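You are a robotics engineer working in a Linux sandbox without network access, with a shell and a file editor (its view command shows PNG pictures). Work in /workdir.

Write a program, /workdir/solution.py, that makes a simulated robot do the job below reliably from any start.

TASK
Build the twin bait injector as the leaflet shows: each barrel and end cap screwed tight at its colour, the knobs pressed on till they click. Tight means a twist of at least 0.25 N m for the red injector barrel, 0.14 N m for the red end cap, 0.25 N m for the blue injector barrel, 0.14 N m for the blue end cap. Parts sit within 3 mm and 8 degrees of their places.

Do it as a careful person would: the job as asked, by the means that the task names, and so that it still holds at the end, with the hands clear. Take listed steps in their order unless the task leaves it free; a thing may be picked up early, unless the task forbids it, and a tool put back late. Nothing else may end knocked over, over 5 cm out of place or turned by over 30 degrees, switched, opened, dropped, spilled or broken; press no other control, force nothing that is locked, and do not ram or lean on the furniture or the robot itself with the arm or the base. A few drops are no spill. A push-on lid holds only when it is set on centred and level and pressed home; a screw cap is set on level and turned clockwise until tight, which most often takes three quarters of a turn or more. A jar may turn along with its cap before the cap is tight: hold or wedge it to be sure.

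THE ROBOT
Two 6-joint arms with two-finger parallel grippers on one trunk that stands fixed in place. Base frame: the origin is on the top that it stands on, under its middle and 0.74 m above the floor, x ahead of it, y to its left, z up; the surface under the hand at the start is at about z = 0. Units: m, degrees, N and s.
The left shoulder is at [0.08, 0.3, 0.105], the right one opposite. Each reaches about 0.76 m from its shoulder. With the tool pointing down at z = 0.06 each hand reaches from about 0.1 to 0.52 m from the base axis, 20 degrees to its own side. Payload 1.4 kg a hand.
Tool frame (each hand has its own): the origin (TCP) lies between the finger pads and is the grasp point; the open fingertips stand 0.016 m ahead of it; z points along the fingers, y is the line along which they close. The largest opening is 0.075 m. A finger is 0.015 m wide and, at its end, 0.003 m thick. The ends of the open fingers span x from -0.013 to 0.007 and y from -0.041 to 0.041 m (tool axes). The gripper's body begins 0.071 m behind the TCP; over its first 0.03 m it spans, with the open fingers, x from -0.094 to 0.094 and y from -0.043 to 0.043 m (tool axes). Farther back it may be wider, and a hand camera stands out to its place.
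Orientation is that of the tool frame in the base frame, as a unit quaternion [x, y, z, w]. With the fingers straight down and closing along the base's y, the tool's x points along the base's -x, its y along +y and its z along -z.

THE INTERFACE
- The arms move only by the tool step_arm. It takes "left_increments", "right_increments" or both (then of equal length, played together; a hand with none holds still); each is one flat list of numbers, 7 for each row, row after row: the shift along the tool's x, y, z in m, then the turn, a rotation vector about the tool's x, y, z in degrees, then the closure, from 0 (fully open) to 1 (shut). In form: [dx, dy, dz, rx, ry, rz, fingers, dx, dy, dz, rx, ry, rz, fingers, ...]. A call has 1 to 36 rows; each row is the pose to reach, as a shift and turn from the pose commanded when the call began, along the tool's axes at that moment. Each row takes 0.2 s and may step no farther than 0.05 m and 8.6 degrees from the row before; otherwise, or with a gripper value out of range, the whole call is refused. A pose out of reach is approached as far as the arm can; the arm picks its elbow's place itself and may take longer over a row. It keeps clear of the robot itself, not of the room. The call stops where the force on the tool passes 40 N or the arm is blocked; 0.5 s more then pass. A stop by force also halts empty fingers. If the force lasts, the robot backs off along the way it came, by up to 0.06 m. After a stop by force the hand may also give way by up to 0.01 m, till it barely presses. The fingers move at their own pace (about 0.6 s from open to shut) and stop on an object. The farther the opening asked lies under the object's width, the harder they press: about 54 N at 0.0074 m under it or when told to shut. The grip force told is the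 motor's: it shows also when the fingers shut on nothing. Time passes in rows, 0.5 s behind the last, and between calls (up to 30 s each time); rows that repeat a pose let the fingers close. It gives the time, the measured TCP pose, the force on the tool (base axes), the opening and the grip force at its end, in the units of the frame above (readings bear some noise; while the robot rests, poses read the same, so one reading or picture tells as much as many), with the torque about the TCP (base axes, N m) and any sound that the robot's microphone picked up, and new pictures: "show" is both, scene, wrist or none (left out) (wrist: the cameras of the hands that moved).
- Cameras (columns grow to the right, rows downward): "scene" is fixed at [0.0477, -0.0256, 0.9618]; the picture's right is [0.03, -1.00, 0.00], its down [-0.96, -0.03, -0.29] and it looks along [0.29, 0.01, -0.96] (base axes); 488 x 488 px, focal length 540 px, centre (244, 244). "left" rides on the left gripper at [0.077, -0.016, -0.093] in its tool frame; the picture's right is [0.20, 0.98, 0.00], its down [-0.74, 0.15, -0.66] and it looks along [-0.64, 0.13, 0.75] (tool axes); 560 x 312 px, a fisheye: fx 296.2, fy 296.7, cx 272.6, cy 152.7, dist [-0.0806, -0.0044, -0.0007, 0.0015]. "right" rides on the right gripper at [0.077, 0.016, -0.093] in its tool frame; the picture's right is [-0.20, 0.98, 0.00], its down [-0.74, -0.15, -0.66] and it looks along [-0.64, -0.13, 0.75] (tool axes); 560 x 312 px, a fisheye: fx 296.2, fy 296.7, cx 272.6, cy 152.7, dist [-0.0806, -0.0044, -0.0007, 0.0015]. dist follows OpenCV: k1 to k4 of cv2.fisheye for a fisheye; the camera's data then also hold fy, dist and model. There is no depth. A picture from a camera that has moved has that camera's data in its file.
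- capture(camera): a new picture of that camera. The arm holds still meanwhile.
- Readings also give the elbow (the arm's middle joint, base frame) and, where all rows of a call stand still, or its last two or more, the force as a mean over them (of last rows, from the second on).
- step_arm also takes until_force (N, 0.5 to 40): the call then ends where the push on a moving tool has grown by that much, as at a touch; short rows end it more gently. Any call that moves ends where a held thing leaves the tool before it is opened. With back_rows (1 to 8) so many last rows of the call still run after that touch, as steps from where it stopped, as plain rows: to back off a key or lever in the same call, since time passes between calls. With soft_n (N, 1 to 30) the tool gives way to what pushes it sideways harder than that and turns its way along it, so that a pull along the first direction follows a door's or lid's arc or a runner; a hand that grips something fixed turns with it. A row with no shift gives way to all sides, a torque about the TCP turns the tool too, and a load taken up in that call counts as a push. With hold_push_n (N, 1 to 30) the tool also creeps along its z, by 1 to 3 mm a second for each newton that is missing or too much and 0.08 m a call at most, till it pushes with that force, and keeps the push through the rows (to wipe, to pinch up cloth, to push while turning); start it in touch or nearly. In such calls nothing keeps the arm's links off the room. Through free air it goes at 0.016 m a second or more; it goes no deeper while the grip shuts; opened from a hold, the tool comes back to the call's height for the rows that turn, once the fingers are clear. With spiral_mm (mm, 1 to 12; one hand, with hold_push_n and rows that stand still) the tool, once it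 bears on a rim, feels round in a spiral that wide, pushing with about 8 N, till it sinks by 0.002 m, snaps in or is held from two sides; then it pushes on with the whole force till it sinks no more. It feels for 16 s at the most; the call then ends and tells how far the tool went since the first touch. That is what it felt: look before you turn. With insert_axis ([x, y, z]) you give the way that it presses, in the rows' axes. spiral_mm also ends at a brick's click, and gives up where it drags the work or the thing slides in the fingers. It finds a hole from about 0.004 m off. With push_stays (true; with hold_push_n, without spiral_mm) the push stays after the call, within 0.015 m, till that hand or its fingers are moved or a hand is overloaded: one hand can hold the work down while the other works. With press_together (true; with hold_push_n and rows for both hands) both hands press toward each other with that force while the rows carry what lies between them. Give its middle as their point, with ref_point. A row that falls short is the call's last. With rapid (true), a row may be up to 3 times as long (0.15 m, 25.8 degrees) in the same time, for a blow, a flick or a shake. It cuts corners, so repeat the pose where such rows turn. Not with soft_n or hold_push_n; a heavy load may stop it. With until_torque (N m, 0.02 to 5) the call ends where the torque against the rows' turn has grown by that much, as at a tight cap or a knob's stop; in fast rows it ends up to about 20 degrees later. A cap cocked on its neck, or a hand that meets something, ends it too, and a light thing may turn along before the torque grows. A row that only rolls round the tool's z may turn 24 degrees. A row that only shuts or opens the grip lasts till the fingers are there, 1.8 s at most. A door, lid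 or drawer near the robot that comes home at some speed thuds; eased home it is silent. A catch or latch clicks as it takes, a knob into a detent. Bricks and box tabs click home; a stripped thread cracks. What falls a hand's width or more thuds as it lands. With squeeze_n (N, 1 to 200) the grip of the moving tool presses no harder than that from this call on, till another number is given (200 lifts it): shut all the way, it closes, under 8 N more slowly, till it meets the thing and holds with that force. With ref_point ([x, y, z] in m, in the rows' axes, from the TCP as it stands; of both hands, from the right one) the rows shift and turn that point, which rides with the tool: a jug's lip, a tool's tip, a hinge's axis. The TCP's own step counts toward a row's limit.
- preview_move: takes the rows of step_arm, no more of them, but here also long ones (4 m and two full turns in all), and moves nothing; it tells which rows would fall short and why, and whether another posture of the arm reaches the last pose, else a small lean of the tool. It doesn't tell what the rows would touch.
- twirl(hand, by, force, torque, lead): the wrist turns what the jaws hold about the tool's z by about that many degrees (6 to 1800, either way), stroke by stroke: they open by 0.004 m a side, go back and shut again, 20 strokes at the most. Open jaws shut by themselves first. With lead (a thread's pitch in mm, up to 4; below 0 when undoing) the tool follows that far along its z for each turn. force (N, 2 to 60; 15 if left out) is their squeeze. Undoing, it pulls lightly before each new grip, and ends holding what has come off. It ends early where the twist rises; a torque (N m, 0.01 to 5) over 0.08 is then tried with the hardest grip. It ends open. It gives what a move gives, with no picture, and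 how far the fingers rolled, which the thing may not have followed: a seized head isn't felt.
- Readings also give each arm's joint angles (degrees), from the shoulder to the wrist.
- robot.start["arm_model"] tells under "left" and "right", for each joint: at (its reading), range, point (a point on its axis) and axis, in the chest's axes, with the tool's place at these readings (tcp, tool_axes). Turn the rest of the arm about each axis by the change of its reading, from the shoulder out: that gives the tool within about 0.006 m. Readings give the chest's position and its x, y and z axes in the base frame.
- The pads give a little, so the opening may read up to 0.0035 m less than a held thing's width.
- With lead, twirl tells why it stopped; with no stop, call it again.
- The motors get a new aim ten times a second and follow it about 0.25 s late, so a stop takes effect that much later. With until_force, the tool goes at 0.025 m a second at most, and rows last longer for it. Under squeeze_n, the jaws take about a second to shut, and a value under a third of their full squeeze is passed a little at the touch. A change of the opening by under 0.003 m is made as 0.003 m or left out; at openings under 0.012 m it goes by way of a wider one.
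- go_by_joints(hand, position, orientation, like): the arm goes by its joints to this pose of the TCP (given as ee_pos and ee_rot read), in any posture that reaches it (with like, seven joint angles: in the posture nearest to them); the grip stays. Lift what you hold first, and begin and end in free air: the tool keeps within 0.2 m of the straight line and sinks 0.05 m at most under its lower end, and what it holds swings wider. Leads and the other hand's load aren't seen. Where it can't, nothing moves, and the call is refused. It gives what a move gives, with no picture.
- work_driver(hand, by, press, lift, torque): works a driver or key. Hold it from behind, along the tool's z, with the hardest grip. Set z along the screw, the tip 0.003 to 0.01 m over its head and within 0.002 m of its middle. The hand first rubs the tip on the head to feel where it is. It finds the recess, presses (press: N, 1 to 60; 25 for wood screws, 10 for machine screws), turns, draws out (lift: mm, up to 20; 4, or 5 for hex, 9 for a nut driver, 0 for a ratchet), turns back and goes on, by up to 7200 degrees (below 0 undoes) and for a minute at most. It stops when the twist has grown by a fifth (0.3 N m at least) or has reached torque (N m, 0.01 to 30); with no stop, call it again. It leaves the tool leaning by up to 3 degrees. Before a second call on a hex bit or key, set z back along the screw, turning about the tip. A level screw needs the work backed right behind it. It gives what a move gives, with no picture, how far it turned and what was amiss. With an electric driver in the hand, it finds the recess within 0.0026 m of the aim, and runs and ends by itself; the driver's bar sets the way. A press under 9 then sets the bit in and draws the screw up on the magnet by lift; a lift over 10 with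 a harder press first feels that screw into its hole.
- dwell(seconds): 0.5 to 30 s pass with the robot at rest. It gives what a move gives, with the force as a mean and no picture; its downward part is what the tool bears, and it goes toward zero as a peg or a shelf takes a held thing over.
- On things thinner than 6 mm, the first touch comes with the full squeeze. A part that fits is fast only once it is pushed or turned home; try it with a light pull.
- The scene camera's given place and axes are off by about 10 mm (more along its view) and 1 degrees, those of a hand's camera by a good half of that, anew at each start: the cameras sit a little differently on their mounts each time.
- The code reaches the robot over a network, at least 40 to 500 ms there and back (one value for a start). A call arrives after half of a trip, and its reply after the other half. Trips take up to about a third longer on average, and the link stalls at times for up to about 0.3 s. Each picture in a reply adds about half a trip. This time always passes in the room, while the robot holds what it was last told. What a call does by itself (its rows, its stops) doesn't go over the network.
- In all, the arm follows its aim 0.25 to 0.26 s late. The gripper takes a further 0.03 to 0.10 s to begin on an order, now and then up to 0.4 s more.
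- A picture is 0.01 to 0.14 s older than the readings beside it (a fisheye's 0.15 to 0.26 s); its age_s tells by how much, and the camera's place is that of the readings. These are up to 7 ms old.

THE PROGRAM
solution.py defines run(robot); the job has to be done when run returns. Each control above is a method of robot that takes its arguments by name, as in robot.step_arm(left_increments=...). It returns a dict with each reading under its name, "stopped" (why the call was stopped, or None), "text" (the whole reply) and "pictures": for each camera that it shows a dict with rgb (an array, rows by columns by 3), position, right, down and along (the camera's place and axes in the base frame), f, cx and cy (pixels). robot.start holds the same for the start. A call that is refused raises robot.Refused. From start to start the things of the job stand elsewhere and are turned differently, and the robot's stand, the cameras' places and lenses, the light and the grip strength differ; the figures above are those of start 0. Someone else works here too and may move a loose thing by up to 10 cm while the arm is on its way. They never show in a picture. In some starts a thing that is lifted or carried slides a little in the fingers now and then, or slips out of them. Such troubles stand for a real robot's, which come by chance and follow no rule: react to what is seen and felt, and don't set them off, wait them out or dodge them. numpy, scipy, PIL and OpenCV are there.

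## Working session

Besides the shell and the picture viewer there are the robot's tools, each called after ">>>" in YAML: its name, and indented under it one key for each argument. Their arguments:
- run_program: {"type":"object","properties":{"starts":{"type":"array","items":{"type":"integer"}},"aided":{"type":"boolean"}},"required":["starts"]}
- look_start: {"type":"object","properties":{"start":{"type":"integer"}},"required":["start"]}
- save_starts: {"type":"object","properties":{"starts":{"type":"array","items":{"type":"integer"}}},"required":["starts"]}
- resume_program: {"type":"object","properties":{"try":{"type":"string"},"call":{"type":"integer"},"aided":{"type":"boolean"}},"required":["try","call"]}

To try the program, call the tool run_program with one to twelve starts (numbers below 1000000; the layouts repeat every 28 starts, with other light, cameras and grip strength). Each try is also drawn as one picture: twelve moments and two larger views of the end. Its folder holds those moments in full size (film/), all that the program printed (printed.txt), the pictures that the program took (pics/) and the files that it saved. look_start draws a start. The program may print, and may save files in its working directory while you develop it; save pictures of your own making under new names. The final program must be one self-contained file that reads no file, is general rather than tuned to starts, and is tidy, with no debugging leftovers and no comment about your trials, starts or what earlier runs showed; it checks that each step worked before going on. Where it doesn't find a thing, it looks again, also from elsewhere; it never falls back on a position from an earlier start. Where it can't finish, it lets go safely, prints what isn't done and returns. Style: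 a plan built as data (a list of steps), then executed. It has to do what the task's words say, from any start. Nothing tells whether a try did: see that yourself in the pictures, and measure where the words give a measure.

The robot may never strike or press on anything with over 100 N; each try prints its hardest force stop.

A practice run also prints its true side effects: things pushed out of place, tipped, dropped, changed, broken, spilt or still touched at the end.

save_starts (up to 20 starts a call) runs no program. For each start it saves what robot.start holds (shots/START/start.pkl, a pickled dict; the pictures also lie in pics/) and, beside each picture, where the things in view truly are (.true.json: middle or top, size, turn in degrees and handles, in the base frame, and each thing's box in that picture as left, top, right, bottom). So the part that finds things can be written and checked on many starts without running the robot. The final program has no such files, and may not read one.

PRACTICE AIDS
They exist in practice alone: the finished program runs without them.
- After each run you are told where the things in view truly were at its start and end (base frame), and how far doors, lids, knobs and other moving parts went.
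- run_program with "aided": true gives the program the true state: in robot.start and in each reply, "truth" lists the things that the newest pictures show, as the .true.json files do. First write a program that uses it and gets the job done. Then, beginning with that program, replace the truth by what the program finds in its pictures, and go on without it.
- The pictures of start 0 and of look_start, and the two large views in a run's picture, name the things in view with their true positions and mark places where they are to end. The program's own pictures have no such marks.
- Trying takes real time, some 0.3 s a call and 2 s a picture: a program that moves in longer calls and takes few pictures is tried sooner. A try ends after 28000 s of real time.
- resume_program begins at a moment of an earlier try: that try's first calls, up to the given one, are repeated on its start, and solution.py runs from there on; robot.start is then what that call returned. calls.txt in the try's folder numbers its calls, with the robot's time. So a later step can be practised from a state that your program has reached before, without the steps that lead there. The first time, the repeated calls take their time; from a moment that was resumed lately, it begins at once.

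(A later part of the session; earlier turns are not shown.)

View /workdir/v/a.png

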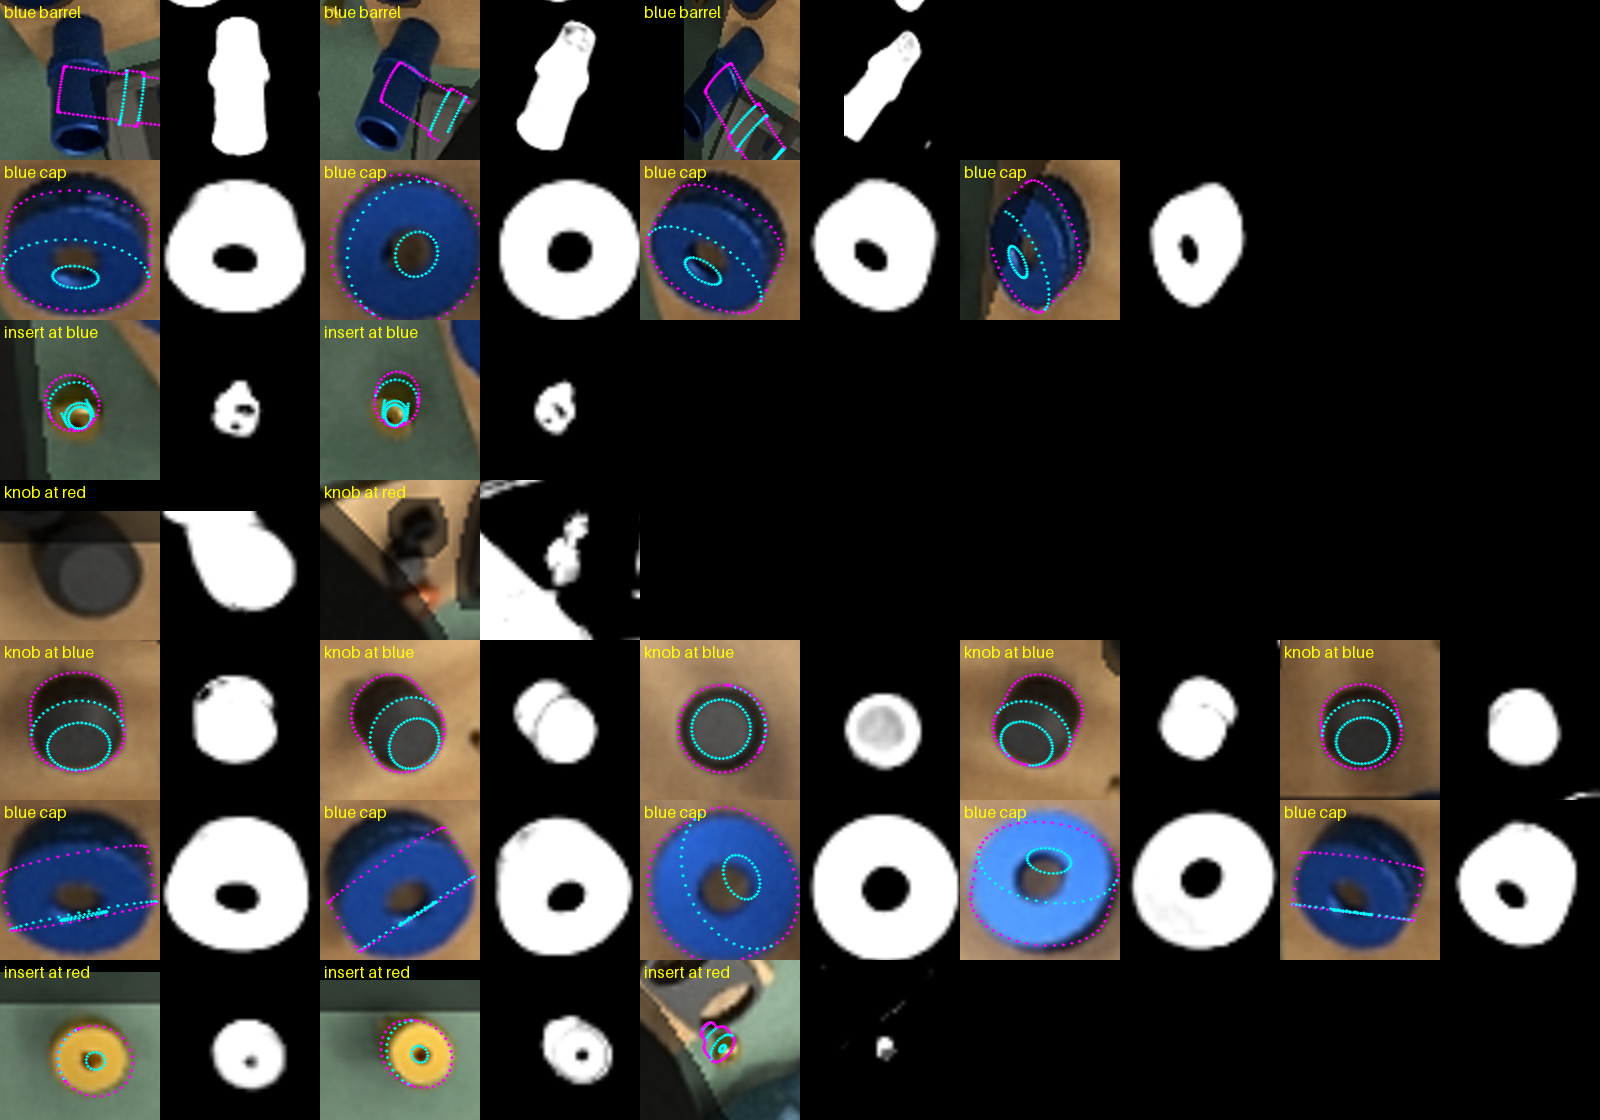

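```bash
cd /workdir && ls -la . src dev && wc -l src/*.py && cat dev/build.sh
```

```text
.:
total 100
drwxr-xr-x  9 agent agent  4096 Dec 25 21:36 .
drwxr-xr-x 22 root  root   4096 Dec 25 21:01 ..
drwxr-xr-x  2 agent agent  4096 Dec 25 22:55 dev
drwxr-xr-x  2 agent agent  4096 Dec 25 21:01 pics
drwxr-xr-x 24 agent agent  4096 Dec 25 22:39 runs
drwxr-xr-x 29 agent agent  4096 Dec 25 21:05 shots
-rw-r--r--  1 agent agent 58220 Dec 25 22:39 solution.py
drwxr-xr-x  2 agent agent  4096 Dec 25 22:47 src
drwxr-xr-x  3 agent agent  4096 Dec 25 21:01 start0
drwxr-xr-x  2 agent agent  4096 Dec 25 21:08 v

dev:
total 148
drwxr-xr-x 2 agent agent 4096 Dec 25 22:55 .
drwxr-xr-x 9 agent agent 4096 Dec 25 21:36 ..
-rw-r--r-- 1 agent agent 4810 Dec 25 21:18 blockfit.py
-rw-r--r-- 1 agent agent 2137 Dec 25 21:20 blockfit2.py
-rwxr-xr-x 1 agent agent  223 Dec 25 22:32 build.sh
-rw-r--r-- 1 agent agent 2032 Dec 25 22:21 cal1.py
-rw-r--r-- 1 agent agent  717 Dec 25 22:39 crops.py
-rw-r--r-- 1 agent agent 2518 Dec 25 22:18 dims.py
-rw-r--r-- 1 agent agent  363 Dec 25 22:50 dims2.py
-rw-r--r-- 1 agent agent 1831 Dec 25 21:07 e1.py
-rw-r--r-- 1 agent agent 1234 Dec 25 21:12 e2.py
-rw-r--r-- 1 agent agent  921 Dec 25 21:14 e3.py
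-rw-r--r-- 1 agent agent  941 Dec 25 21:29 e4.py
-rw-r--r-- 1 agent agent 2730 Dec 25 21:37 e5.py
-rw-r--r-- 1 agent agent 3639 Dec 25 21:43 e6.py
-rw-r--r-- 1 agent agent 3210 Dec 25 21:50 e7.py
-rw-r--r-- 1 agent agent 1587 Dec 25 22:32 e8.py
-rw-r--r-- 1 agent agent 1579 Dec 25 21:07 exp_base.py
-rw-r--r-- 1 agent agent 4780 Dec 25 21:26 fingerfit.py
-rw-r--r-- 1 agent agent 5412 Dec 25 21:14 kin0.py
-rw-r--r-- 1 agent agent 2904 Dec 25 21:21 kinfit.py
-rw-r--r-- 1 agent agent 2084 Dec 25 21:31 layouts.py
-rw-r--r-- 1 agent agent  880 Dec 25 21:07 logwrap.py
-rw-r--r-- 1 agent agent  216 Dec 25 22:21 mk.py
-rw-r--r-- 1 agent agent  818 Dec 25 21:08 mont.py
-rw-r--r-- 1 agent agent 1239 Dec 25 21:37 noise.py
-rw-r--r-- 1 agent agent 2546 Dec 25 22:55 off.py
-rw-r--r-- 1 agent agent 1740 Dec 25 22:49 prof.py
-rw-r--r-- 1 agent agent 1360 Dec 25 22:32 rec.py
-rw-r--r-- 1 agent agent 1062 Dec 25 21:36 stiff.py
-rw-r--r-- 1 agent agent  947 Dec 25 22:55 tsurvey.py
-rw-r--r-- 1 agent agent  429 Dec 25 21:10 util.py
-rw-r--r-- 1 agent agent 3138 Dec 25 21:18 vis0.py
-rw-r--r-- 1 agent agent 1249 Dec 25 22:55 vpart.py

src:
total 96
drwxr-xr-x 2 agent agent  4096 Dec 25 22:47 .
drwxr-xr-x 9 agent agent  4096 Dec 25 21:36 ..
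-rw-r--r-- 1 agent agent  5127 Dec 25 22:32 a_geo.py
-rw-r--r-- 1 agent agent  9404 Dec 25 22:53 b_shapes.py
-rw-r--r-- 1 agent agent 10820 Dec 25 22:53 c_vision.py
-rw-r--r-- 1 agent agent  8244 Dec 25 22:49 d_calib.py
-rw-r--r-- 1 agent agent  5841 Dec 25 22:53 e_find.py
-rw-r--r-- 1 agent agent  2579 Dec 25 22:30 f_room.py
-rw-r--r-- 1 agent agent  9158 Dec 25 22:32 g_arm.py
-rw-r--r-- 1 agent agent  6302 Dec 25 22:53 h_parts.py
-rw-r--r-- 1 agent agent  9019 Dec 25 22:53 i_bench.py
  166 src/a_geo.py
  177 src/b_shapes.py
  207 src/c_vision.py
  151 src/d_calib.py
  112 src/e_find.py
   57 src/f_room.py
  165 src/g_arm.py
  129 src/h_parts.py
  178 src/i_bench.py
 1342 total
#!/bin/bash
# build.sh [dev files...]: src modules + the given dev files -> solution.py
cd /workdir; cat src/[a-y]_*.py "$@" > solution.py; python3 -c "import ast;ast.parse(open('solution.py').read())" && wc -l solution.py
```

```bash
cd /workdir && cat src/a_geo.py src/b_shapes.py
```

```text
"""Builds the twin bait injector with two arms, guided by the two hand cameras.

Lengths are in millimetres, angles in degrees, poses are 4 x 4 matrices.
"""
import cv2
import numpy as np
from scipy.spatial import ConvexHull
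from scipy.spatial.transform import Rotation


class Failure(Exception):
    """A try at a step did not work."""


class NoWay(Failure):
    """A move could not be planned; nothing has moved."""


# ---------------------------------------------------------------- poses

UP = np.array([0.0, 0.0, 1.0])


def shift(x=0.0, y=0.0, z=0.0):
    x, y, z = np.broadcast_arrays(x, y, z)
    pose = np.tile(np.eye(4), x.shape + (1, 1))
    pose[..., 0, 3], pose[..., 1, 3], pose[..., 2, 3] = x, y, z
    return pose


def turn(axis, angle):
    angle = np.radians(angle)
    pose = np.tile(np.eye(4), np.shape(angle) + (1, 1))
    i, j = (axis + 1) % 3, (axis + 2) % 3
    pose[..., i, i] = pose[..., j, j] = np.cos(angle)
    pose[..., j, i], pose[..., i, j] = np.sin(angle), -np.sin(angle)
    return pose


def rx(angle):
    return turn(0, angle)


def ry(angle):
    return turn(1, angle)


def rz(angle):
    return turn(2, angle)


def frame(axes, origin):
    pose = np.eye(4)
    pose[:3, :3], pose[:3, 3] = axes, origin
    return pose


def twist(vector):
    """The pose with this shift and rotation vector."""
    vector = np.asarray(vector, float)
    flat = vector.reshape(-1, 6)
    pose = shift(*flat[:, :3].T)
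    pose[:, :3, :3] = Rotation.from_rotvec(np.radians(flat[:, 3:])).as_matrix()
    return pose.reshape(vector.shape[:-1] + (4, 4))


def untwist(pose):
    flat = pose.reshape(-1, 4, 4)
    spin = np.degrees(Rotation.from_matrix(flat[:, :3, :3]).as_rotvec())
    return np.hstack([flat[:, :3, 3], spin]).reshape(pose.shape[:-2] + (6,))


def inv(pose):
    return np.linalg.inv(pose)


def apply(pose, points):
    points = np.asarray(points, float)
    if points.ndim == 1:
        return pose[..., :3, :3] @ points + pose[..., :3, 3]
    return points @ np.swapaxes(pose[..., :3, :3], -1, -2) + pose[..., None, :3, 3]


def norm(vector):
    return np.linalg.norm(vector, axis=-1)


def unit(vector):
    return vector / (norm(vector)[..., None] + 1e-12)


def angle_between(a, b):
    return np.degrees(np.arccos(np.clip(np.sum(unit(a) * unit(b), -1), -1, 1)))


def heading(vector):
    return np.degrees(np.arctan2(vector[..., 1], vector[..., 0]))


def wrap(angle):
    return (angle + 180) % 360 - 180


# ---------------------------------------------------------------- arm geometry

SIDES = {"left": 1, "right": -1}
DOWN = ry(180)
LOWER = np.array([-140, -88, 2, -88, -88, -118.0])
UPPER = np.array([140, 118, 175, 88, 88, 118.0])
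JOINT_AXES = (2, 1, 1, 1, 0, 2)
FLANGE_TO_TOOL = shift(-44, 0, -166.3) @ DOWN


def chain(side, q):
    """The frames of the six joints and of the tool."""
    q = np.moveaxis(np.asarray(q, float), -1, 0)
    steps = [shift(60, 300 * side, 105) @ rz(q[0]), shift(x=20) @ ry(q[1]), shift(z=264) @ ry(q[2] - 90),
             shift(245, 0, 60) @ ry(q[3] - 90), shift(z=-74) @ rx(q[4]), rz(q[5]), FLANGE_TO_TOOL]
    frames = steps[:1]
    for step in steps[1:]:
        frames.append(frames[-1] @ step)
    return frames


def forward(side, q):
    return chain(side, q)[-1]


def inverse(side, tool):
    """Joint angles for a tool pose; NaN where the arm is too short."""
    flange = tool @ inv(FLANGE_TO_TOOL)
    wrist = flange[..., :3, 3] - [60, 300 * side, 105]
    swing = heading(wrist)
    local = rz(-swing) @ flange
    pitch = np.arctan2(local[..., 0, 2], local[..., 2, 2])
    lean = -np.arcsin(np.clip(local[..., 1, 2], -1, 1))
    roll = np.arctan2(local[..., 1, 0], local[..., 1, 1])
    out = norm(wrist[..., :2]) - 20 + 74 * np.sin(pitch)
    up = wrist[..., 2] + 74 * np.cos(pitch)
    upper, fore = 264.0, np.hypot(245, 60)
    cosine = (out ** 2 + up ** 2 - upper ** 2 - fore ** 2) / (2 * upper * fore)
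    bend = np.arccos(np.where(np.abs(cosine) < 1, cosine, np.nan))
    shoulder = np.arctan2(out, up) - np.arctan2(fore * np.sin(bend), upper + fore * np.cos(bend))
    elbow = bend + np.arctan2(60, 245)
    angles = np.degrees([shoulder, elbow, pitch + np.pi - shoulder - elbow, lean, roll])
    return np.stack([swing, *angles], -1)


def joint_room(q):
    """How far the joints are from their nearest limit."""
    return np.nan_to_num(np.minimum(q - LOWER, UPPER - q), nan=-90).min(-1)


def joint_torques(side, q, point, force, torque=(0, 0, 0)):
    """What a load at a point amounts to at each joint, in N m."""
    frames = chain(side, q)
    return np.stack([np.sum((np.cross(point - f[..., :3, 3], force) / 1000 + torque) * f[..., :3, axis], -1)
                     for f, axis in zip(frames, JOINT_AXES)], -1)


def weight_torques(side, q):
    """Roughly what the arm's own weight puts on each joint, in N m."""
    frames = chain(side, q)
    masses = [(1, (0, 0, 132), 1.3), (2, (122, 0, 30), 1.0), (3, (0, 0, -74), 0.45), (5, (0, 0, -60), 0.9)]
    return sum(joint_torques(side, q, apply(frames[link], place), -9.8 * mass * UP) * (np.arange(6) <= link)
               for link, place, mass in masses)


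# ---------------------------------------------------------------- shapes


def circle(radius, z, x=0.0, y=0.0):
    count = 48 if radius > 10 else 32 if radius > 4 else 16
    angle = np.arange(count) * 2 * np.pi / count
    radius = radius / np.sqrt(np.cos(np.pi / count))
    return np.stack([x + radius * np.cos(angle), y + radius * np.sin(angle), np.full(count, float(z))], 1)


def rectangle(x0, x1, y0, y1, z):
    return np.array([[x0, y0, z], [x1, y0, z], [x1, y1, z], [x0, y1, z]], float)


def box(x0, x1, y0, y1, z0, z1):
    return np.vstack([rectangle(x0, x1, y0, y1, z0), rectangle(x0, x1, y0, y1, z1)])


def lathe(*profile, x=0.0, y=0.0):
    """A convex body of revolution from (radius, height) pairs."""
    widest = max(radius for radius, _ in profile)
    return np.vstack([circle(widest, z) * [radius / widest, radius / widest, 1] for radius, z in profile]) + [x, y, 0]


def cylinder(radius, z0, z1, x=0.0, y=0.0):
    return lathe((radius, z0), (radius, z1), x=x, y=y)


def along(a, b, spacing):
    count = max(1, round(norm(b - a) / spacing))
    return a + (b - a) * ((np.arange(count) + 0.5) / count)[:, None]


class Shape:
    """Convex solids, and the edges by which a camera knows them.

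    Loops are further edges on a top (+1) or bottom (-1) face, such as the rim of a hole or a
    painted patch, each with the colour that it encloses if that is a dependable one.
    """

    def __init__(self, solids, colour=None, loops=(), edged=None, spacing=3.0):
        self.solids, self.colour = solids, colour
        self.corners = np.vstack(solids)
        self.centre = (self.corners.min(0) + self.corners.max(0)) / 2
        self.radius = norm(self.corners - self.centre).max()
        hulls = [ConvexHull(solid) for solid in solids]
        planes = [np.unique(hull.equations.round(5), axis=0) for hull in hulls]
        self.planes = np.vstack(planes)
        self.triangles = np.vstack([hull.points[hull.simplices] for hull in hulls])
        self.first_plane = np.cumsum([0] + [len(p) for p in planes[:-1]])
        edges = []
        for hull in hulls[:edged]:
            for face, others in enumerate(hull.neighbors):
                for corner, other in enumerate(others):
                    one, two = hull.equations[face, :3], hull.equations[other, :3]
                    if other > face and one @ two < 0.9999:
                        a, b = hull.points[np.delete(hull.simplices[face], corner)]
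                        edges.append((a, b, one, two, one + two, one @ two < 0.9, ""))
        for loop, facing, inside in loops:
            for a, b in zip(loop, np.roll(loop, -1, 0)):
                edges.append((a, b, facing * UP, facing * UP, np.cross(b - a, UP), True, inside))
        samples = [(point, unit(b - a), one, two, unit(out), sharp, inside)
                   for a, b, one, two, out, sharp, inside in edges for point in along(a, b, spacing)]
        if samples:
            self.points, self.tangents, self.one, self.two, self.outward, self.sharp, self.inside = (
                np.array(column) for column in zip(*samples))

    def distance(self, points):
        """No more than the distance of the points from the shape; below zero inside it."""
        heights = points @ self.planes[:, :3].T + self.planes[:, 3]
        return np.maximum.reduceat(heights, self.first_plane, axis=-1).min(-1)

    def hides(self, points, eye, grow=0.0, start=0.0):
        """Whether the lines from the points to the eye pass through the shape."""
        height = points @ self.planes[:, :3].T + self.planes[:, 3] - grow
        slope = (eye - points) @ self.planes[:, :3].T
        crossing = -height / np.where(np.abs(slope) < 1e-9, 1e-9, slope)
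        enter = np.maximum.reduceat(np.where(slope < -1e-9, crossing, -np.inf), self.first_plane, axis=1)
        leave = np.minimum.reduceat(np.where(slope < -1e-9, np.inf, crossing), self.first_plane, axis=1)
        return (np.maximum(enter, start) < np.minimum(leave, 1)).any(1)


BOSS_X, BOSS_TOP, BODY_TOP, BOARD_TOP = 34.25, 48.0, 33.2, 12.0

BLOCK = Shape(
    [box(-80, 80, -49.9, 49.9, 0, 9.6), box(-58.5, 58.5, -24.25, 24.25, 0, BODY_TOP), box(-6, 6, -44, 0, 14, 27),
     cylinder(12, 30, BOSS_TOP, x=-BOSS_X), cylinder(12, 30, BOSS_TOP, x=BOSS_X)],
    "grey",
    [(rectangle(-80, 80, -49.9, 49.9, 9.6), 1, "off table"), (rectangle(-58.5, 58.5, -24.25, 24.25, BODY_TOP), 1, ""),
     (rectangle(-57.8, -27.85, -46.3, -30.4, 10.7), 1, "red patch"),
     (rectangle(27.85, 57.8, -46.3, -30.4, 10.7), 1, "blue patch"),
     (circle(6.15, BOSS_TOP, x=-BOSS_X), 1, ""), (circle(6.15, BOSS_TOP, x=BOSS_X), 1, "")],
    edged=0, spacing=4.0)


def board_shape(side):
    """A parts board with its pegs, sockets and rests."""
    inner, outer = 38 * side, -38 * side
    fittings = [(17, 19, inner, 88), (9, 24, inner, -35), (3, 18, inner, 26),
                (11.5, 24, outer, 88), (16, 18, outer, 26), (15, 21, outer, -35), (11, 25, outer, -35)]
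    return Shape([box(-75, 75, -117.5, 117.5, 0, BOARD_TOP), box(-45, 45, -100, -84, 0, 20)]
                 + [cylinder(radius, 0, top, x, y) for radius, top, x, y in fittings], "off table",
                 [(rectangle(-75, 75, -117.5, 117.5, BOARD_TOP), 1, "off table")], edged=0, spacing=6.0)


def sockets_shape(side):
    return Shape([cylinder(17, 12, 19, 38 * side, 88), cylinder(9, 12, 24, 38 * side, -35)], "black", edged=0)


BLOCK_MARKS = [Shape([box(-6, 6, -44, -24, 14, 27)], "brass", edged=0),
               Shape([box(-58, -28, -46, -30, 9, 11)], "red", edged=0), Shape([box(28, 58, -46, -30, 9, 11)], "blue", edged=0)]
SOCKETS = {name: sockets_shape(side) for name, side in SIDES.items()}
CARD = np.array([(0, 210, 0), (0, -210, 0), (150, -210, 280), (150, 210, 280)], float)
LEAFLET = Shape([np.vstack([CARD, CARD[:2] + [205, 0, 0]])], "off table", [(CARD, 1, "off table")], edged=0, spacing=10.0)
MAST = Shape([cylinder(60, 0, 600), box(-20, 120, 240, 360, 0, 150), box(-20, 120, -360, -240, 0, 150)], edged=0)


def barrel_shape(colour):
    return Shape([cylinder(16.35, 0, 85), cylinder(19.2, 29.6, 41.7)], colour,
                 [(circle(13, 85), 1, ""), (circle(14.6, 0), -1, "")])


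def cap_shape(colour):
    return Shape([cylinder(20.8, 0.4, 16)], colour, [(circle(6.5, 16), 1, ""), (circle(17.5, 0.4), -1, "")])


INSERT = Shape([cylinder(8.9, 11, 18.9), lathe((3.9, 0), (4.9, 1.1), (4.9, 12))], "brass",
               [(circle(2.25, 19), 1, "")], spacing=2.0)
RING = Shape([cylinder(18, 0.4, 4)], "orange", [(circle(12.9, 4), 1, ""), (circle(12.9, 0.4), -1, "")])
ROD = Shape([cylinder(12.5, 0, 12), cylinder(5.9, 11, 91.8), cylinder(2.95, 91, 109.5)], "pale")
KNOB = Shape([lathe((7, 0), (12, 5), (12, 17), (8, 21))], "black", [(circle(4, 0), -1, "")], spacing=2.0)
BRACE = Shape([np.vstack([cylinder(22, 0, 8, x=x) for x in (-34, 34)])], "dark",
              [(circle(17.15, z, x=x), facing, "") for x in (-34, 34) for z, facing in ((8, 1), (0, -1))])
LINK = Shape([box(-46, 46, -9.9, 9.9, 0, 8)], "pale",
             [(circle(3.8, z, x=x), facing, "") for x in (-34, 34) for z, facing in ((8, 1), (0, -1))])

# The finger on the tool's +y side with the jaws shut: its outline as the camera sees it, and its two halves.
FINGER_OUTLINE = np.array([(-53.2, 2.75, -38.2), (-25.65, 0.7, -8), (-5.14, -0.02, 14.87), (5.71, 0.28, 15.61),
                           (6.45, 2.83, 15.89), (6.71, 7.62, -12.11), (6.75, 23.4, -50)])
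FINGER_TIP = np.array([(-5.2, 0, 15.5), (6.4, 0, 15.9), (-5.2, 2.9, 15.5), (6.5, 2.9, 15.9),
                       (-29.5, 0.7, -12), (6.7, 0.3, -12), (-29.5, 7.6, -12), (6.7, 7.6, -12)])
FINGER_ROOT = np.vstack([FINGER_TIP[4:], [(-60, 3.3, -45.7), (-60, 22, -45.7), (6.8, 23.4, -50),
                                          (-93, 4, -62), (-93, 27, -62), (-93, 4, -72), (-93, 27, -72),
                                          (6.8, 3, -72), (6.8, 27, -72)]])
FINGERS = {side: Shape([FINGER_TIP * [1, side, 1], FINGER_ROOT * [1, side, 1]], edged=0) for side in (1, -1)}


def fingers_at(tool, opening):
    return [(shape, tool @ shift(y=side * opening / 2)) for side, shape in FINGERS.items()]


def gripper_body(side):
    """The gripper without its fingers, with its camera and that camera's stalk, a little oversize."""
    return [box(-96, 9, -47, 47, -103, -69), cylinder(34, -200, -100, x=-44),
            box(68, 108, -18 * side - 20, -18 * side + 20, -127, -86),
            np.vstack([box(-15, -10, -14, 14, -150, -118), box(75, 80, -18 * side - 10, -18 * side + 10, -125, -100)])]


def skin(solids, spacing):
    """Points on the surfaces of convex solids."""
    points = []
    for solid in solids:
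        hull = ConvexHull(solid)
        points += [solid[hull.vertices]]
        for a, b, c in solid[hull.simplices]:
            count = int(np.ceil(2 * max(norm(b - a), norm(c - a), norm(c - b)) / spacing))
            u, v = np.indices((count + 1, count + 1)).reshape(2, -1, 1) / count
            points.append((a + u * (b - a) + v * (c - a))[(u + v)[:, 0] <= 1])
    points = np.vstack(points)
    return points[np.unique((points / spacing).round(), axis=0, return_index=True)[1]]


FINGER_SKIN = np.vstack([FINGER_TIP, skin([FINGER_TIP], 3.5), FINGER_ROOT, skin([FINGER_ROOT], 9)])
BODY_SKIN = {side: skin(gripper_body(side), 13) for side in (1, -1)}
LINK_SKINS = {2: skin([box(20, 245, -36, 36, 20, 96)], 30), 3: skin([box(-42, 80, -42, 42, -112, 36)], 25)}
```

```bash
cd /workdir && cat src/c_vision.py src/d_calib.py
```

```text
# ---------------------------------------------------------------- pictures

MOUNTS = {name: frame(np.array([[0.2029 * side, -0.7385, -0.6430], [0.9792, 0.1530 * side, 0.1333 * side],
                                [0.0, -0.6567, 0.7542]]), (77.5, -16.05 * side, -93.9))
          for name, side in SIDES.items()}
TABLE_GREEN = np.array([0.308, 0.378, 0.314])


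def ramp(value, zero, one):
    return np.clip((value - zero) / (one - zero), 0, 1)


def sample(image, uv, smooth=cv2.INTER_LINEAR):
    """The image's values at these pixel positions."""
    flat = np.asarray(uv, np.float32).reshape(-1, 2)
    padded = np.zeros((-(-len(flat) // 1024) * 1024 or 1024, 2), np.float32)
    padded[:len(flat)] = flat
    values = cv2.remap(image, padded.reshape(-1, 1024, 2), None, smooth, borderMode=cv2.BORDER_REPLICATE)
    return values.reshape((-1,) + image.shape[2:])[:len(flat)].reshape(uv.shape[:-1] + image.shape[2:])


def table_cast(rgb):
    """The gains that give the table its usual green, or None if little of it shows."""
    pixels = rgb[::4, ::4].reshape(-1, 3).astype(float)
    share = pixels / (pixels.sum(1, keepdims=True) + 1)
    table = (share[:, 1] - share[:, [0, 2]].mean(1) > 0.05) & (share[:, 2] > 0.25) & (pixels[:, 1] > 60)
    return TABLE_GREEN / np.median(share[table], 0) if table.mean() > 0.15 else None


class Shot:
    """A hand camera's picture, with the state of the arm that took it."""

    def __init__(self, picture, name, aim, opening, gains):
        self.name, self.opening = name, opening
        self.rgb = (picture["rgb"] * gains).astype(np.float32)
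        self.focal, self.middle = np.array([picture["f"], picture["fy"]]), np.array([picture["cx"], picture["cy"]])
        self.distortion = np.array(picture["dist"], float)
        told = frame(np.transpose([picture[k] for k in ("right", "down", "along")]), np.array(picture["position"]) * 1000)
        self.q = inverse(SIDES[name], told @ inv(MOUNTS[name]))
        self.strain = aim - self.q
        self.tool = self.camera = self.mask = None
        self.layers, self.floors = {}, {}

    def settle(self, tool, camera):
        self.tool, self.camera, self.floors = tool, camera, {}

    def project(self, points):
        """Pixel positions of points given in the camera's frame."""
        off_axis = np.hypot(points[..., 0], points[..., 1]) + 1e-9
        angle = np.minimum(np.arctan2(off_axis, points[..., 2]), 1.5)
        square = angle * angle
        k1, k2, k3, k4 = self.distortion
        scale = angle * (1 + square * (k1 + square * (k2 + square * (k3 + square * k4)))) / off_axis
        return points[..., :2] * scale[..., None] * self.focal + self.middle

    def pixels(self, points):
        return self.project(apply(inv(self.camera), points))

    def in_frame(self, uv):
        """Clear of the picture's border, its dark corners and the gripper's body."""
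        return (uv[..., 1] > 3) & (uv[..., 1] < 268) & (norm(uv - self.middle) < 268)

    def layer(self, name):
        """How much each pixel looks like this colour, from 0 to 1."""
        if name not in self.layers:
            self.layers[name] = self.likeness(name).astype(np.float32)
        return self.layers[name]

    def without(self, mask, things):
        """The mask with the things blanked out."""
        mask = mask.astype(np.uint8)
        for shape, pose in things:
            corners = apply(pose, shape.triangles.reshape(-1, 3)).reshape(-1, 3, 1, 3)
            shares = np.arange(0, 1, 0.125 if shape.radius > 45 else 1)[:, None]
            outlines = self.pixels((corners + (np.roll(corners, -1, 1) - corners) * shares).reshape(len(corners), -1, 3))
            for outline in outlines[self.in_frame(outlines).any(1)].round().astype(np.int32):
                cv2.fillPoly(mask, [outline], 0)
        return cv2.erode(mask, np.ones((5, 5))).astype(np.float32)

    def ignore(self, things=()):
        """Leaves the fingers and these things out of the search for colours."""
        if "clear" not in self.layers:
            pixels = np.moveaxis(np.indices(self.rgb.shape[:2])[::-1], 0, -1)
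            self.layers["clear"] = self.without(self.in_frame(pixels), fingers_at(self.tool, self.opening))
        self.mask = self.without(self.layers["clear"], things) if things else self.layers["clear"]

    def likeness(self, name):
        if "hsv" not in self.layers:
            self.layers["hsv"] = cv2.cvtColor(cv2.GaussianBlur(self.rgb, (0, 0), 0.7) + 2, cv2.COLOR_RGB2HSV)
        hue, saturation, value = np.moveaxis(self.layers["hsv"], -1, 0)

        def near(wanted, width, soft):
            return ramp(np.abs(wrap(hue - wanted)), width + soft, width)

        if name == "table":
            return near(135, 32, 14) * ramp(saturation, 0.11, 0.19)
        if name == "off table":
            return 1 - self.layer("table")
        if name == "wood":
            return near(34, 12, 14) * ramp(saturation, 0.22, 0.34) * ramp(saturation, 0.76, 0.66)
        if name == "brass":
            return np.maximum(near(52, 13, 5) * ramp(saturation, 0.52, 0.64),
                              near(55, 9, 5) * ramp(saturation, 0.25, 0.4) * ramp(value, 170, 210))
        if name == "orange":
            return near(18, 5, 5) * ramp(saturation, 0.52, 0.66)
        if name == "red":
            return near(358, 9, 7) * ramp(saturation, 0.3, 0.55)
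        if name == "blue":
            return near(228, 14, 7) * ramp(saturation, 0.3, 0.55)
        if name == "red patch":
            return near(357, 14, 12) * ramp(saturation, 0.25, 0.5)
        if name == "blue patch":
            return near(220, 16, 14) * ramp(saturation, 0.25, 0.5)
        if name == "paper":
            return ramp(saturation, 0.26, 0.18) * ramp(value, 70, 100)
        plain = ramp(saturation, 0.24, 0.13)
        if name in ("black", "dark"):
            brightest = 80 if name == "black" else 110
            return np.maximum(plain * ramp(value, brightest + 25, brightest),
                              near(35, 30, 30) * ramp(saturation, 0.65, 0.55) * ramp(value, 62, 45))
        return plain * ramp(value, 55, 85)

    def visible_edges(self, shape, view, others):
        """The shape's edge samples in sight, and which of them border on the background."""
        eye = inv(view)[:3, 3]
        sight = eye - shape.points
        one, two = np.sum(shape.one * sight, 1) > 0, np.sum(shape.two * sight, 1) > 0
        chosen = np.flatnonzero((one != two) | (one & two & shape.sharp))
        chosen = chosen[self.in_frame(self.project(apply(view, shape.points[chosen])))]
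        chosen = chosen[~shape.hides(shape.points[chosen], eye, grow=-0.15)]
        for other, other_view in others:
            local = inv(other_view) @ view
            middle = apply(other_view, other.centre)
            rays = unit(apply(view, shape.points[chosen]))
            close = np.flatnonzero(norm(np.cross(rays, middle)) < other.radius + 2)
            if len(close):
                hidden = other.hides(apply(local, shape.points[chosen[close]]), apply(local, eye), grow=0.8, start=0.012)
                chosen = np.delete(chosen, close[hidden])
        outline = one[chosen] != two[chosen]
        beside = shape.points[chosen[outline]] + 1.0 * shape.outward[chosen[outline]]
        outline[outline] = ~shape.hides(beside, eye, start=-np.inf)
        return chosen, outline

    def edges(self, shape, view, reach, others):
        """Seeks the shape's edges within reach pixels of where the view (camera from shape) puts them.

        Gives how each sample moves across its edge with a twist of the shape, how far off its edge
        lies, and how many were sought. A long reach goes by colour, a short one by contrast.
        """
        chosen, outline = self.visible_edges(shape, view, others)
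        colours = np.where(outline, shape.colour, shape.inside[chosen])
        if reach > 3:
            chosen, colours = chosen[colours != ""], colours[colours != ""]
        points = shape.points[chosen]
        uv = self.project(apply(view, points))
        moves = np.stack([self.project(apply(view, points + 0.01 * axis)) - uv for axis in np.eye(3)], 2) / 0.01
        tangent = unit(np.einsum("nij,nj->ni", moves, shape.tangents[chosen]))
        normal = tangent[:, ::-1] * [1, -1]
        slope = np.einsum("ni,nij->nj", normal, moves)
        sign = np.where(np.sum(slope * shape.outward[chosen], 1) < 0, -1, 1)[:, None]
        normal, slope = normal * sign, slope * sign
        steps = np.arange(-reach - 1.5, reach + 1.6, 0.5)
        lines = (uv[:, None, None] + steps[:, None] * normal[:, None, None]
                 + np.array([-1, 0, 1])[:, None, None] * tangent[:, None, None])
        if reach > 3:
            profile = np.zeros(lines.shape[::2])
            for colour in set(colours):
                profile[colours == colour] = sample(self.layer(colour), lines[colours == colour]).mean(1)
            contrast = 40 * (profile[:, :-4] - profile[:, 4:])
            steps = steps[2:-2]
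        else:
            profile = sample(self.rgb, lines, cv2.INTER_CUBIC).mean(1)
            contrast = norm(profile[:, 2:] - profile[:, :-2])
            steps = steps[1:-1]
        offset, strength = best_peaks(contrast, steps, reach)
        found = strength > 7
        rows = np.hstack([slope, np.radians(np.cross(points, slope))])
        return rows[found], offset[found], len(chosen)


def best_peaks(contrast, steps, reach):
    """The strongest peak of each profile, nearer ones preferred, to a fraction of a step."""
    before, here, after = contrast[:, :-2], contrast[:, 1:-1], contrast[:, 2:]
    merit = ((here >= before) & (here > after)) * here * np.exp(-0.8 * (steps[1:-1] / reach) ** 2)
    row, best = np.arange(len(contrast)), merit.argmax(1)
    before, here, after = before[row, best], here[row, best], after[row, best]
    offset = steps[1:-1][best] + np.clip(0.25 * (before - after) / np.minimum(before - 2 * here + after, -1e-6), -0.5, 0.5)
    return offset, np.where(merit[row, best] > 0, here, 0)


def robust_step(groups, prior, away, reach):
    """The change of the unknowns that best fits groups of (rows, offsets), and the information on them.

    The prior is an information matrix; the unknowns now stand `away` from its mean.
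    """
    step, information = np.zeros(len(prior)), prior
    for scale in (reach / 2, reach / 4, reach / 6 + 0.1, reach / 8 + 0.15):
        information, pull = prior.copy(), -prior @ away
        for rows, offsets in groups:
            weight = 1 / (1 + ((rows @ step - offsets) / scale) ** 2) / (1 + len(offsets) / 40)
            weight /= (0.25 + reach / 12) ** 2
            information += (rows.T * weight) @ rows
            pull += rows.T @ (weight * offsets)
        step = np.linalg.solve(information, pull)
    return step, information


# ---------------------------------------------------------------- calibration

FRICTION = np.array([0.3, 0.85, 0.8, 0.7, 0.62, 0.52])
LANDMARKS = {"block": BLOCK, "left board": board_shape(1), "right board": board_shape(-1)}


class Calibration:
    """One joint estimate of the arms' errors and of where the block and the boards stand.

    An arm's errors are its joints' offsets, their sag under weight and their play, its base's
    place and its camera's mount. Every picture that shows a landmark refines them.
    """
    ARM_MEAN = np.ravel([[0, 0.5, 0, 0, 0, 0], [0, 0.01, 0.1, 0.6, 1.1, 0], [-0.17, -0.06, -0.03, -0.05, -0.03, -0.07],
                         [0, 0, 0, 0, -0.7, 0], [0, 0, 0, 0, 0, 0]])
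    ARM_SIGMA = np.ravel([[1.3, 1.3, 1.3, 2.5, 2.5, 2.5], [0.001, 0.03, 0.05, 0.3, 0.4, 0.3], [0.05] * 6,
                          [3, 3, 3, 0.4, 0.5, 0.1], [4, 4, 6, 0.4, 0.4, 0.4]])
    WOBBLE = np.array([0.3, 0.3, 0.3, 0.08, 0.08, 0.08])

    def __init__(self):
        sizes = {"left": 30, "right": 30, **{name: 3 for name in LANDMARKS}}
        ends = np.cumsum(list(sizes.values()))
        self.index = {name: np.arange(end - size, end) for (name, size), end in zip(sizes.items(), ends)}
        self.state, self.covariance = np.zeros(ends[-1]), np.eye(ends[-1])
        for name in SIDES:
            self.reset(name, self.ARM_MEAN, self.ARM_SIGMA)
        self.known = set()

    def reset(self, name, mean, sigma):
        index = self.index[name]
        self.state[index] = mean
        self.covariance[index], self.covariance[:, index] = 0, 0
        self.covariance[index, index] = np.square(sigma)

    def loosen(self, name, sigma):
        self.covariance[self.index[name], self.index[name]] += np.square(sigma)

    def set_landmark(self, name, x, y, yaw, sigma):
        self.reset(name, (x, y, yaw), sigma)
        self.known.add(name)

    def landmark(self, name, state=None):
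        x, y, yaw = (self.state if state is None else state)[..., self.index[name]].T
        return shift(x, y) @ rz(yaw)

    def joint_error(self, name, q, strain, state):
        errors = state[..., self.index[name]]
        return (errors[..., :6] + errors[..., 6:12] * weight_torques(SIDES[name], q)
                + errors[..., 12:18] * np.clip(strain / FRICTION, -1, 1))

    def base(self, name, state):
        shoulder = shift(60, 300 * SIDES[name])
        return shoulder @ twist(state[..., self.index[name][18:24]]) @ inv(shoulder)

    def tool(self, name, q, strain=0.0, state=None):
        """Where the tool truly is at these joint readings."""
        state = self.state if state is None else state
        return self.base(name, state) @ forward(SIDES[name], q + self.joint_error(name, q, strain, state))

    def joints(self, name, tool):
        """The joint readings at which the tool truly has this pose."""
        q = inverse(SIDES[name], inv(self.base(name, self.state)) @ tool)
        return q - self.joint_error(name, q, 0.0, self.state)

    def mount(self, name, state=None):
        return MOUNTS[name] @ twist((self.state if state is None else state)[..., self.index[name][24:]])

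    def place(self, shot, state, wobble=np.zeros(6)):
        """The tool's and the camera's pose for a shot; the wobble is what the errors leave unexplained."""
        tool = self.tool(shot.name, shot.q, shot.strain, state) @ twist(wobble)
        return tool, tool @ self.mount(shot.name, state)

    def nearby(self, state):
        """The state itself, then the state with each entry nudged."""
        return state + 1e-3 * np.vstack([np.zeros(len(state)), np.eye(len(state))])

    def fit_fingers(self, shot):
        """Learns the camera's mount from the outline of the dark fingers before a bright background."""
        lines = [(FINGER_OUTLINE * [1, side, 1] + [0, side * shot.opening / 2, 0])[::side] for side in (1, -1)]
        samples = [(p, unit(b - a)) for line in lines for a, b in zip(line, line[1:]) for p in along(a, b, 2.5)]
        points, tangents = (np.array(column) for column in zip(*samples))
        state, prior = self.state.copy(), np.linalg.inv(self.covariance)
        for reach in (30, 20, 10, 5, 3, 2):
            views = inv(self.mount(shot.name, self.nearby(state)))
            uv = shot.project(apply(views, points))
            normal = unit(shot.project(apply(views[0], points + 0.1 * tangents)) - uv[0])[:, ::-1] * [1, -1]
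            steps = np.arange(-reach - 1, reach + 1.1, 0.5)
            profile = sample(shot.rgb, uv[0][:, None] + steps[:, None] * normal[:, None], cv2.INTER_CUBIC).mean(2)
            contrast = profile[:, 2:] - profile[:, :-2]
            if reach > 3:
                contrast *= 600 / (np.maximum(profile[:, :-2], 0) + 10) ** 1.5
            offset, strength = best_peaks(contrast, steps[1:-1], 2 * reach)
            found = (strength > 8) & shot.in_frame(uv[0])
            rows = np.sum((uv[1:] - uv[0]) * normal, 2).T / 1e-3
            step, information = robust_step([(rows[found], offset[found])], prior, state - self.state, reach)
            state += step
        support = np.sum(np.abs(offset[found]) < 1) / shot.in_frame(uv[0]).sum()
        if support > 0.6:
            self.state, self.covariance = state, np.linalg.inv(information)
        return support

    def update(self, shots, things):
        """Fits the landmarks in the shots and settles the shots' poses.

        Things are (shape, pose) that may hide landmarks. Gives, for each landmark that is well in
        sight of a shot, the share of its edges that was found.
        """
        pairs, shares = [], {}
        for shot in shots:
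            shot.settle(*self.place(shot, self.state))
            others = [(shape, inv(shot.camera) @ pose) for shape, pose in things + fingers_at(shot.tool, shot.opening)]
            for name in sorted(self.known):
                view = inv(shot.camera) @ self.landmark(name)
                if norm(view[:3, 3]) < 450 and len(shot.visible_edges(LANDMARKS[name], view, others)[0]) > 35:
                    pairs.append((shot, name, others))
        while pairs:
            unknowns, information, found = self.fit_landmarks(shots, pairs)
            shares.update({pair[:2]: share for pair, share in zip(pairs, found)})
            if min(found) > 0.55:
                count = len(self.state)
                self.state, self.covariance = unknowns[:count], np.linalg.inv(information)[:count, :count]
                for shot, wobble in zip(shots, unknowns[count:].reshape(-1, 6)):
                    shot.settle(*self.place(shot, self.state, wobble))
                break
            pairs = [pair for pair, share in zip(pairs, found) if share > min(min(found) + 0.1, 0.55)]
        return shares

    def fit_landmarks(self, shots, pairs):
        count = len(self.state)
        mean = np.concatenate([self.state, np.zeros(6 * len(shots))])
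        covariance = np.diag(np.concatenate([np.zeros(count), np.tile(self.WOBBLE ** 2, len(shots))]))
        covariance[:count, :count] = self.covariance
        unknowns, prior = mean.copy(), np.linalg.inv(covariance)

        def measure(shot, name, others, reach):
            columns = np.concatenate([np.arange(count), count + 6 * shots.index(shot) + np.arange(6)])
            states = self.nearby(unknowns[columns])
            views = inv(self.place(shot, states, states[:, count:])[1]) @ self.landmark(name, states)
            change = np.zeros((6, len(unknowns)))
            change[:, columns] = untwist(inv(views[0]) @ views[1:]).T / 1e-3
            rows, offsets, sought = shot.edges(LANDMARKS[name], views[0], reach, others)
            return rows @ change, offsets, sought

        rows = np.vstack([measure(*pair, 6)[0] for pair in pairs])
        doubt = np.sqrt(np.percentile(np.sum(rows @ covariance * rows, 1), 90)) if len(rows) else 10
        for reach in [r for r in (30, 24, 18, 12, 8) if r < 4 * doubt] + [5, 3, 2, 1.5]:
            found = [measure(*pair, reach) for pair in pairs]
            step, information = robust_step([group[:2] for group in found], prior, unknowns - mean, reach)
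            unknowns += step
        return unknowns, information, [np.sum(np.abs(offsets) < 0.7) / max(sought, 30) for _, offsets, sought in found]
```

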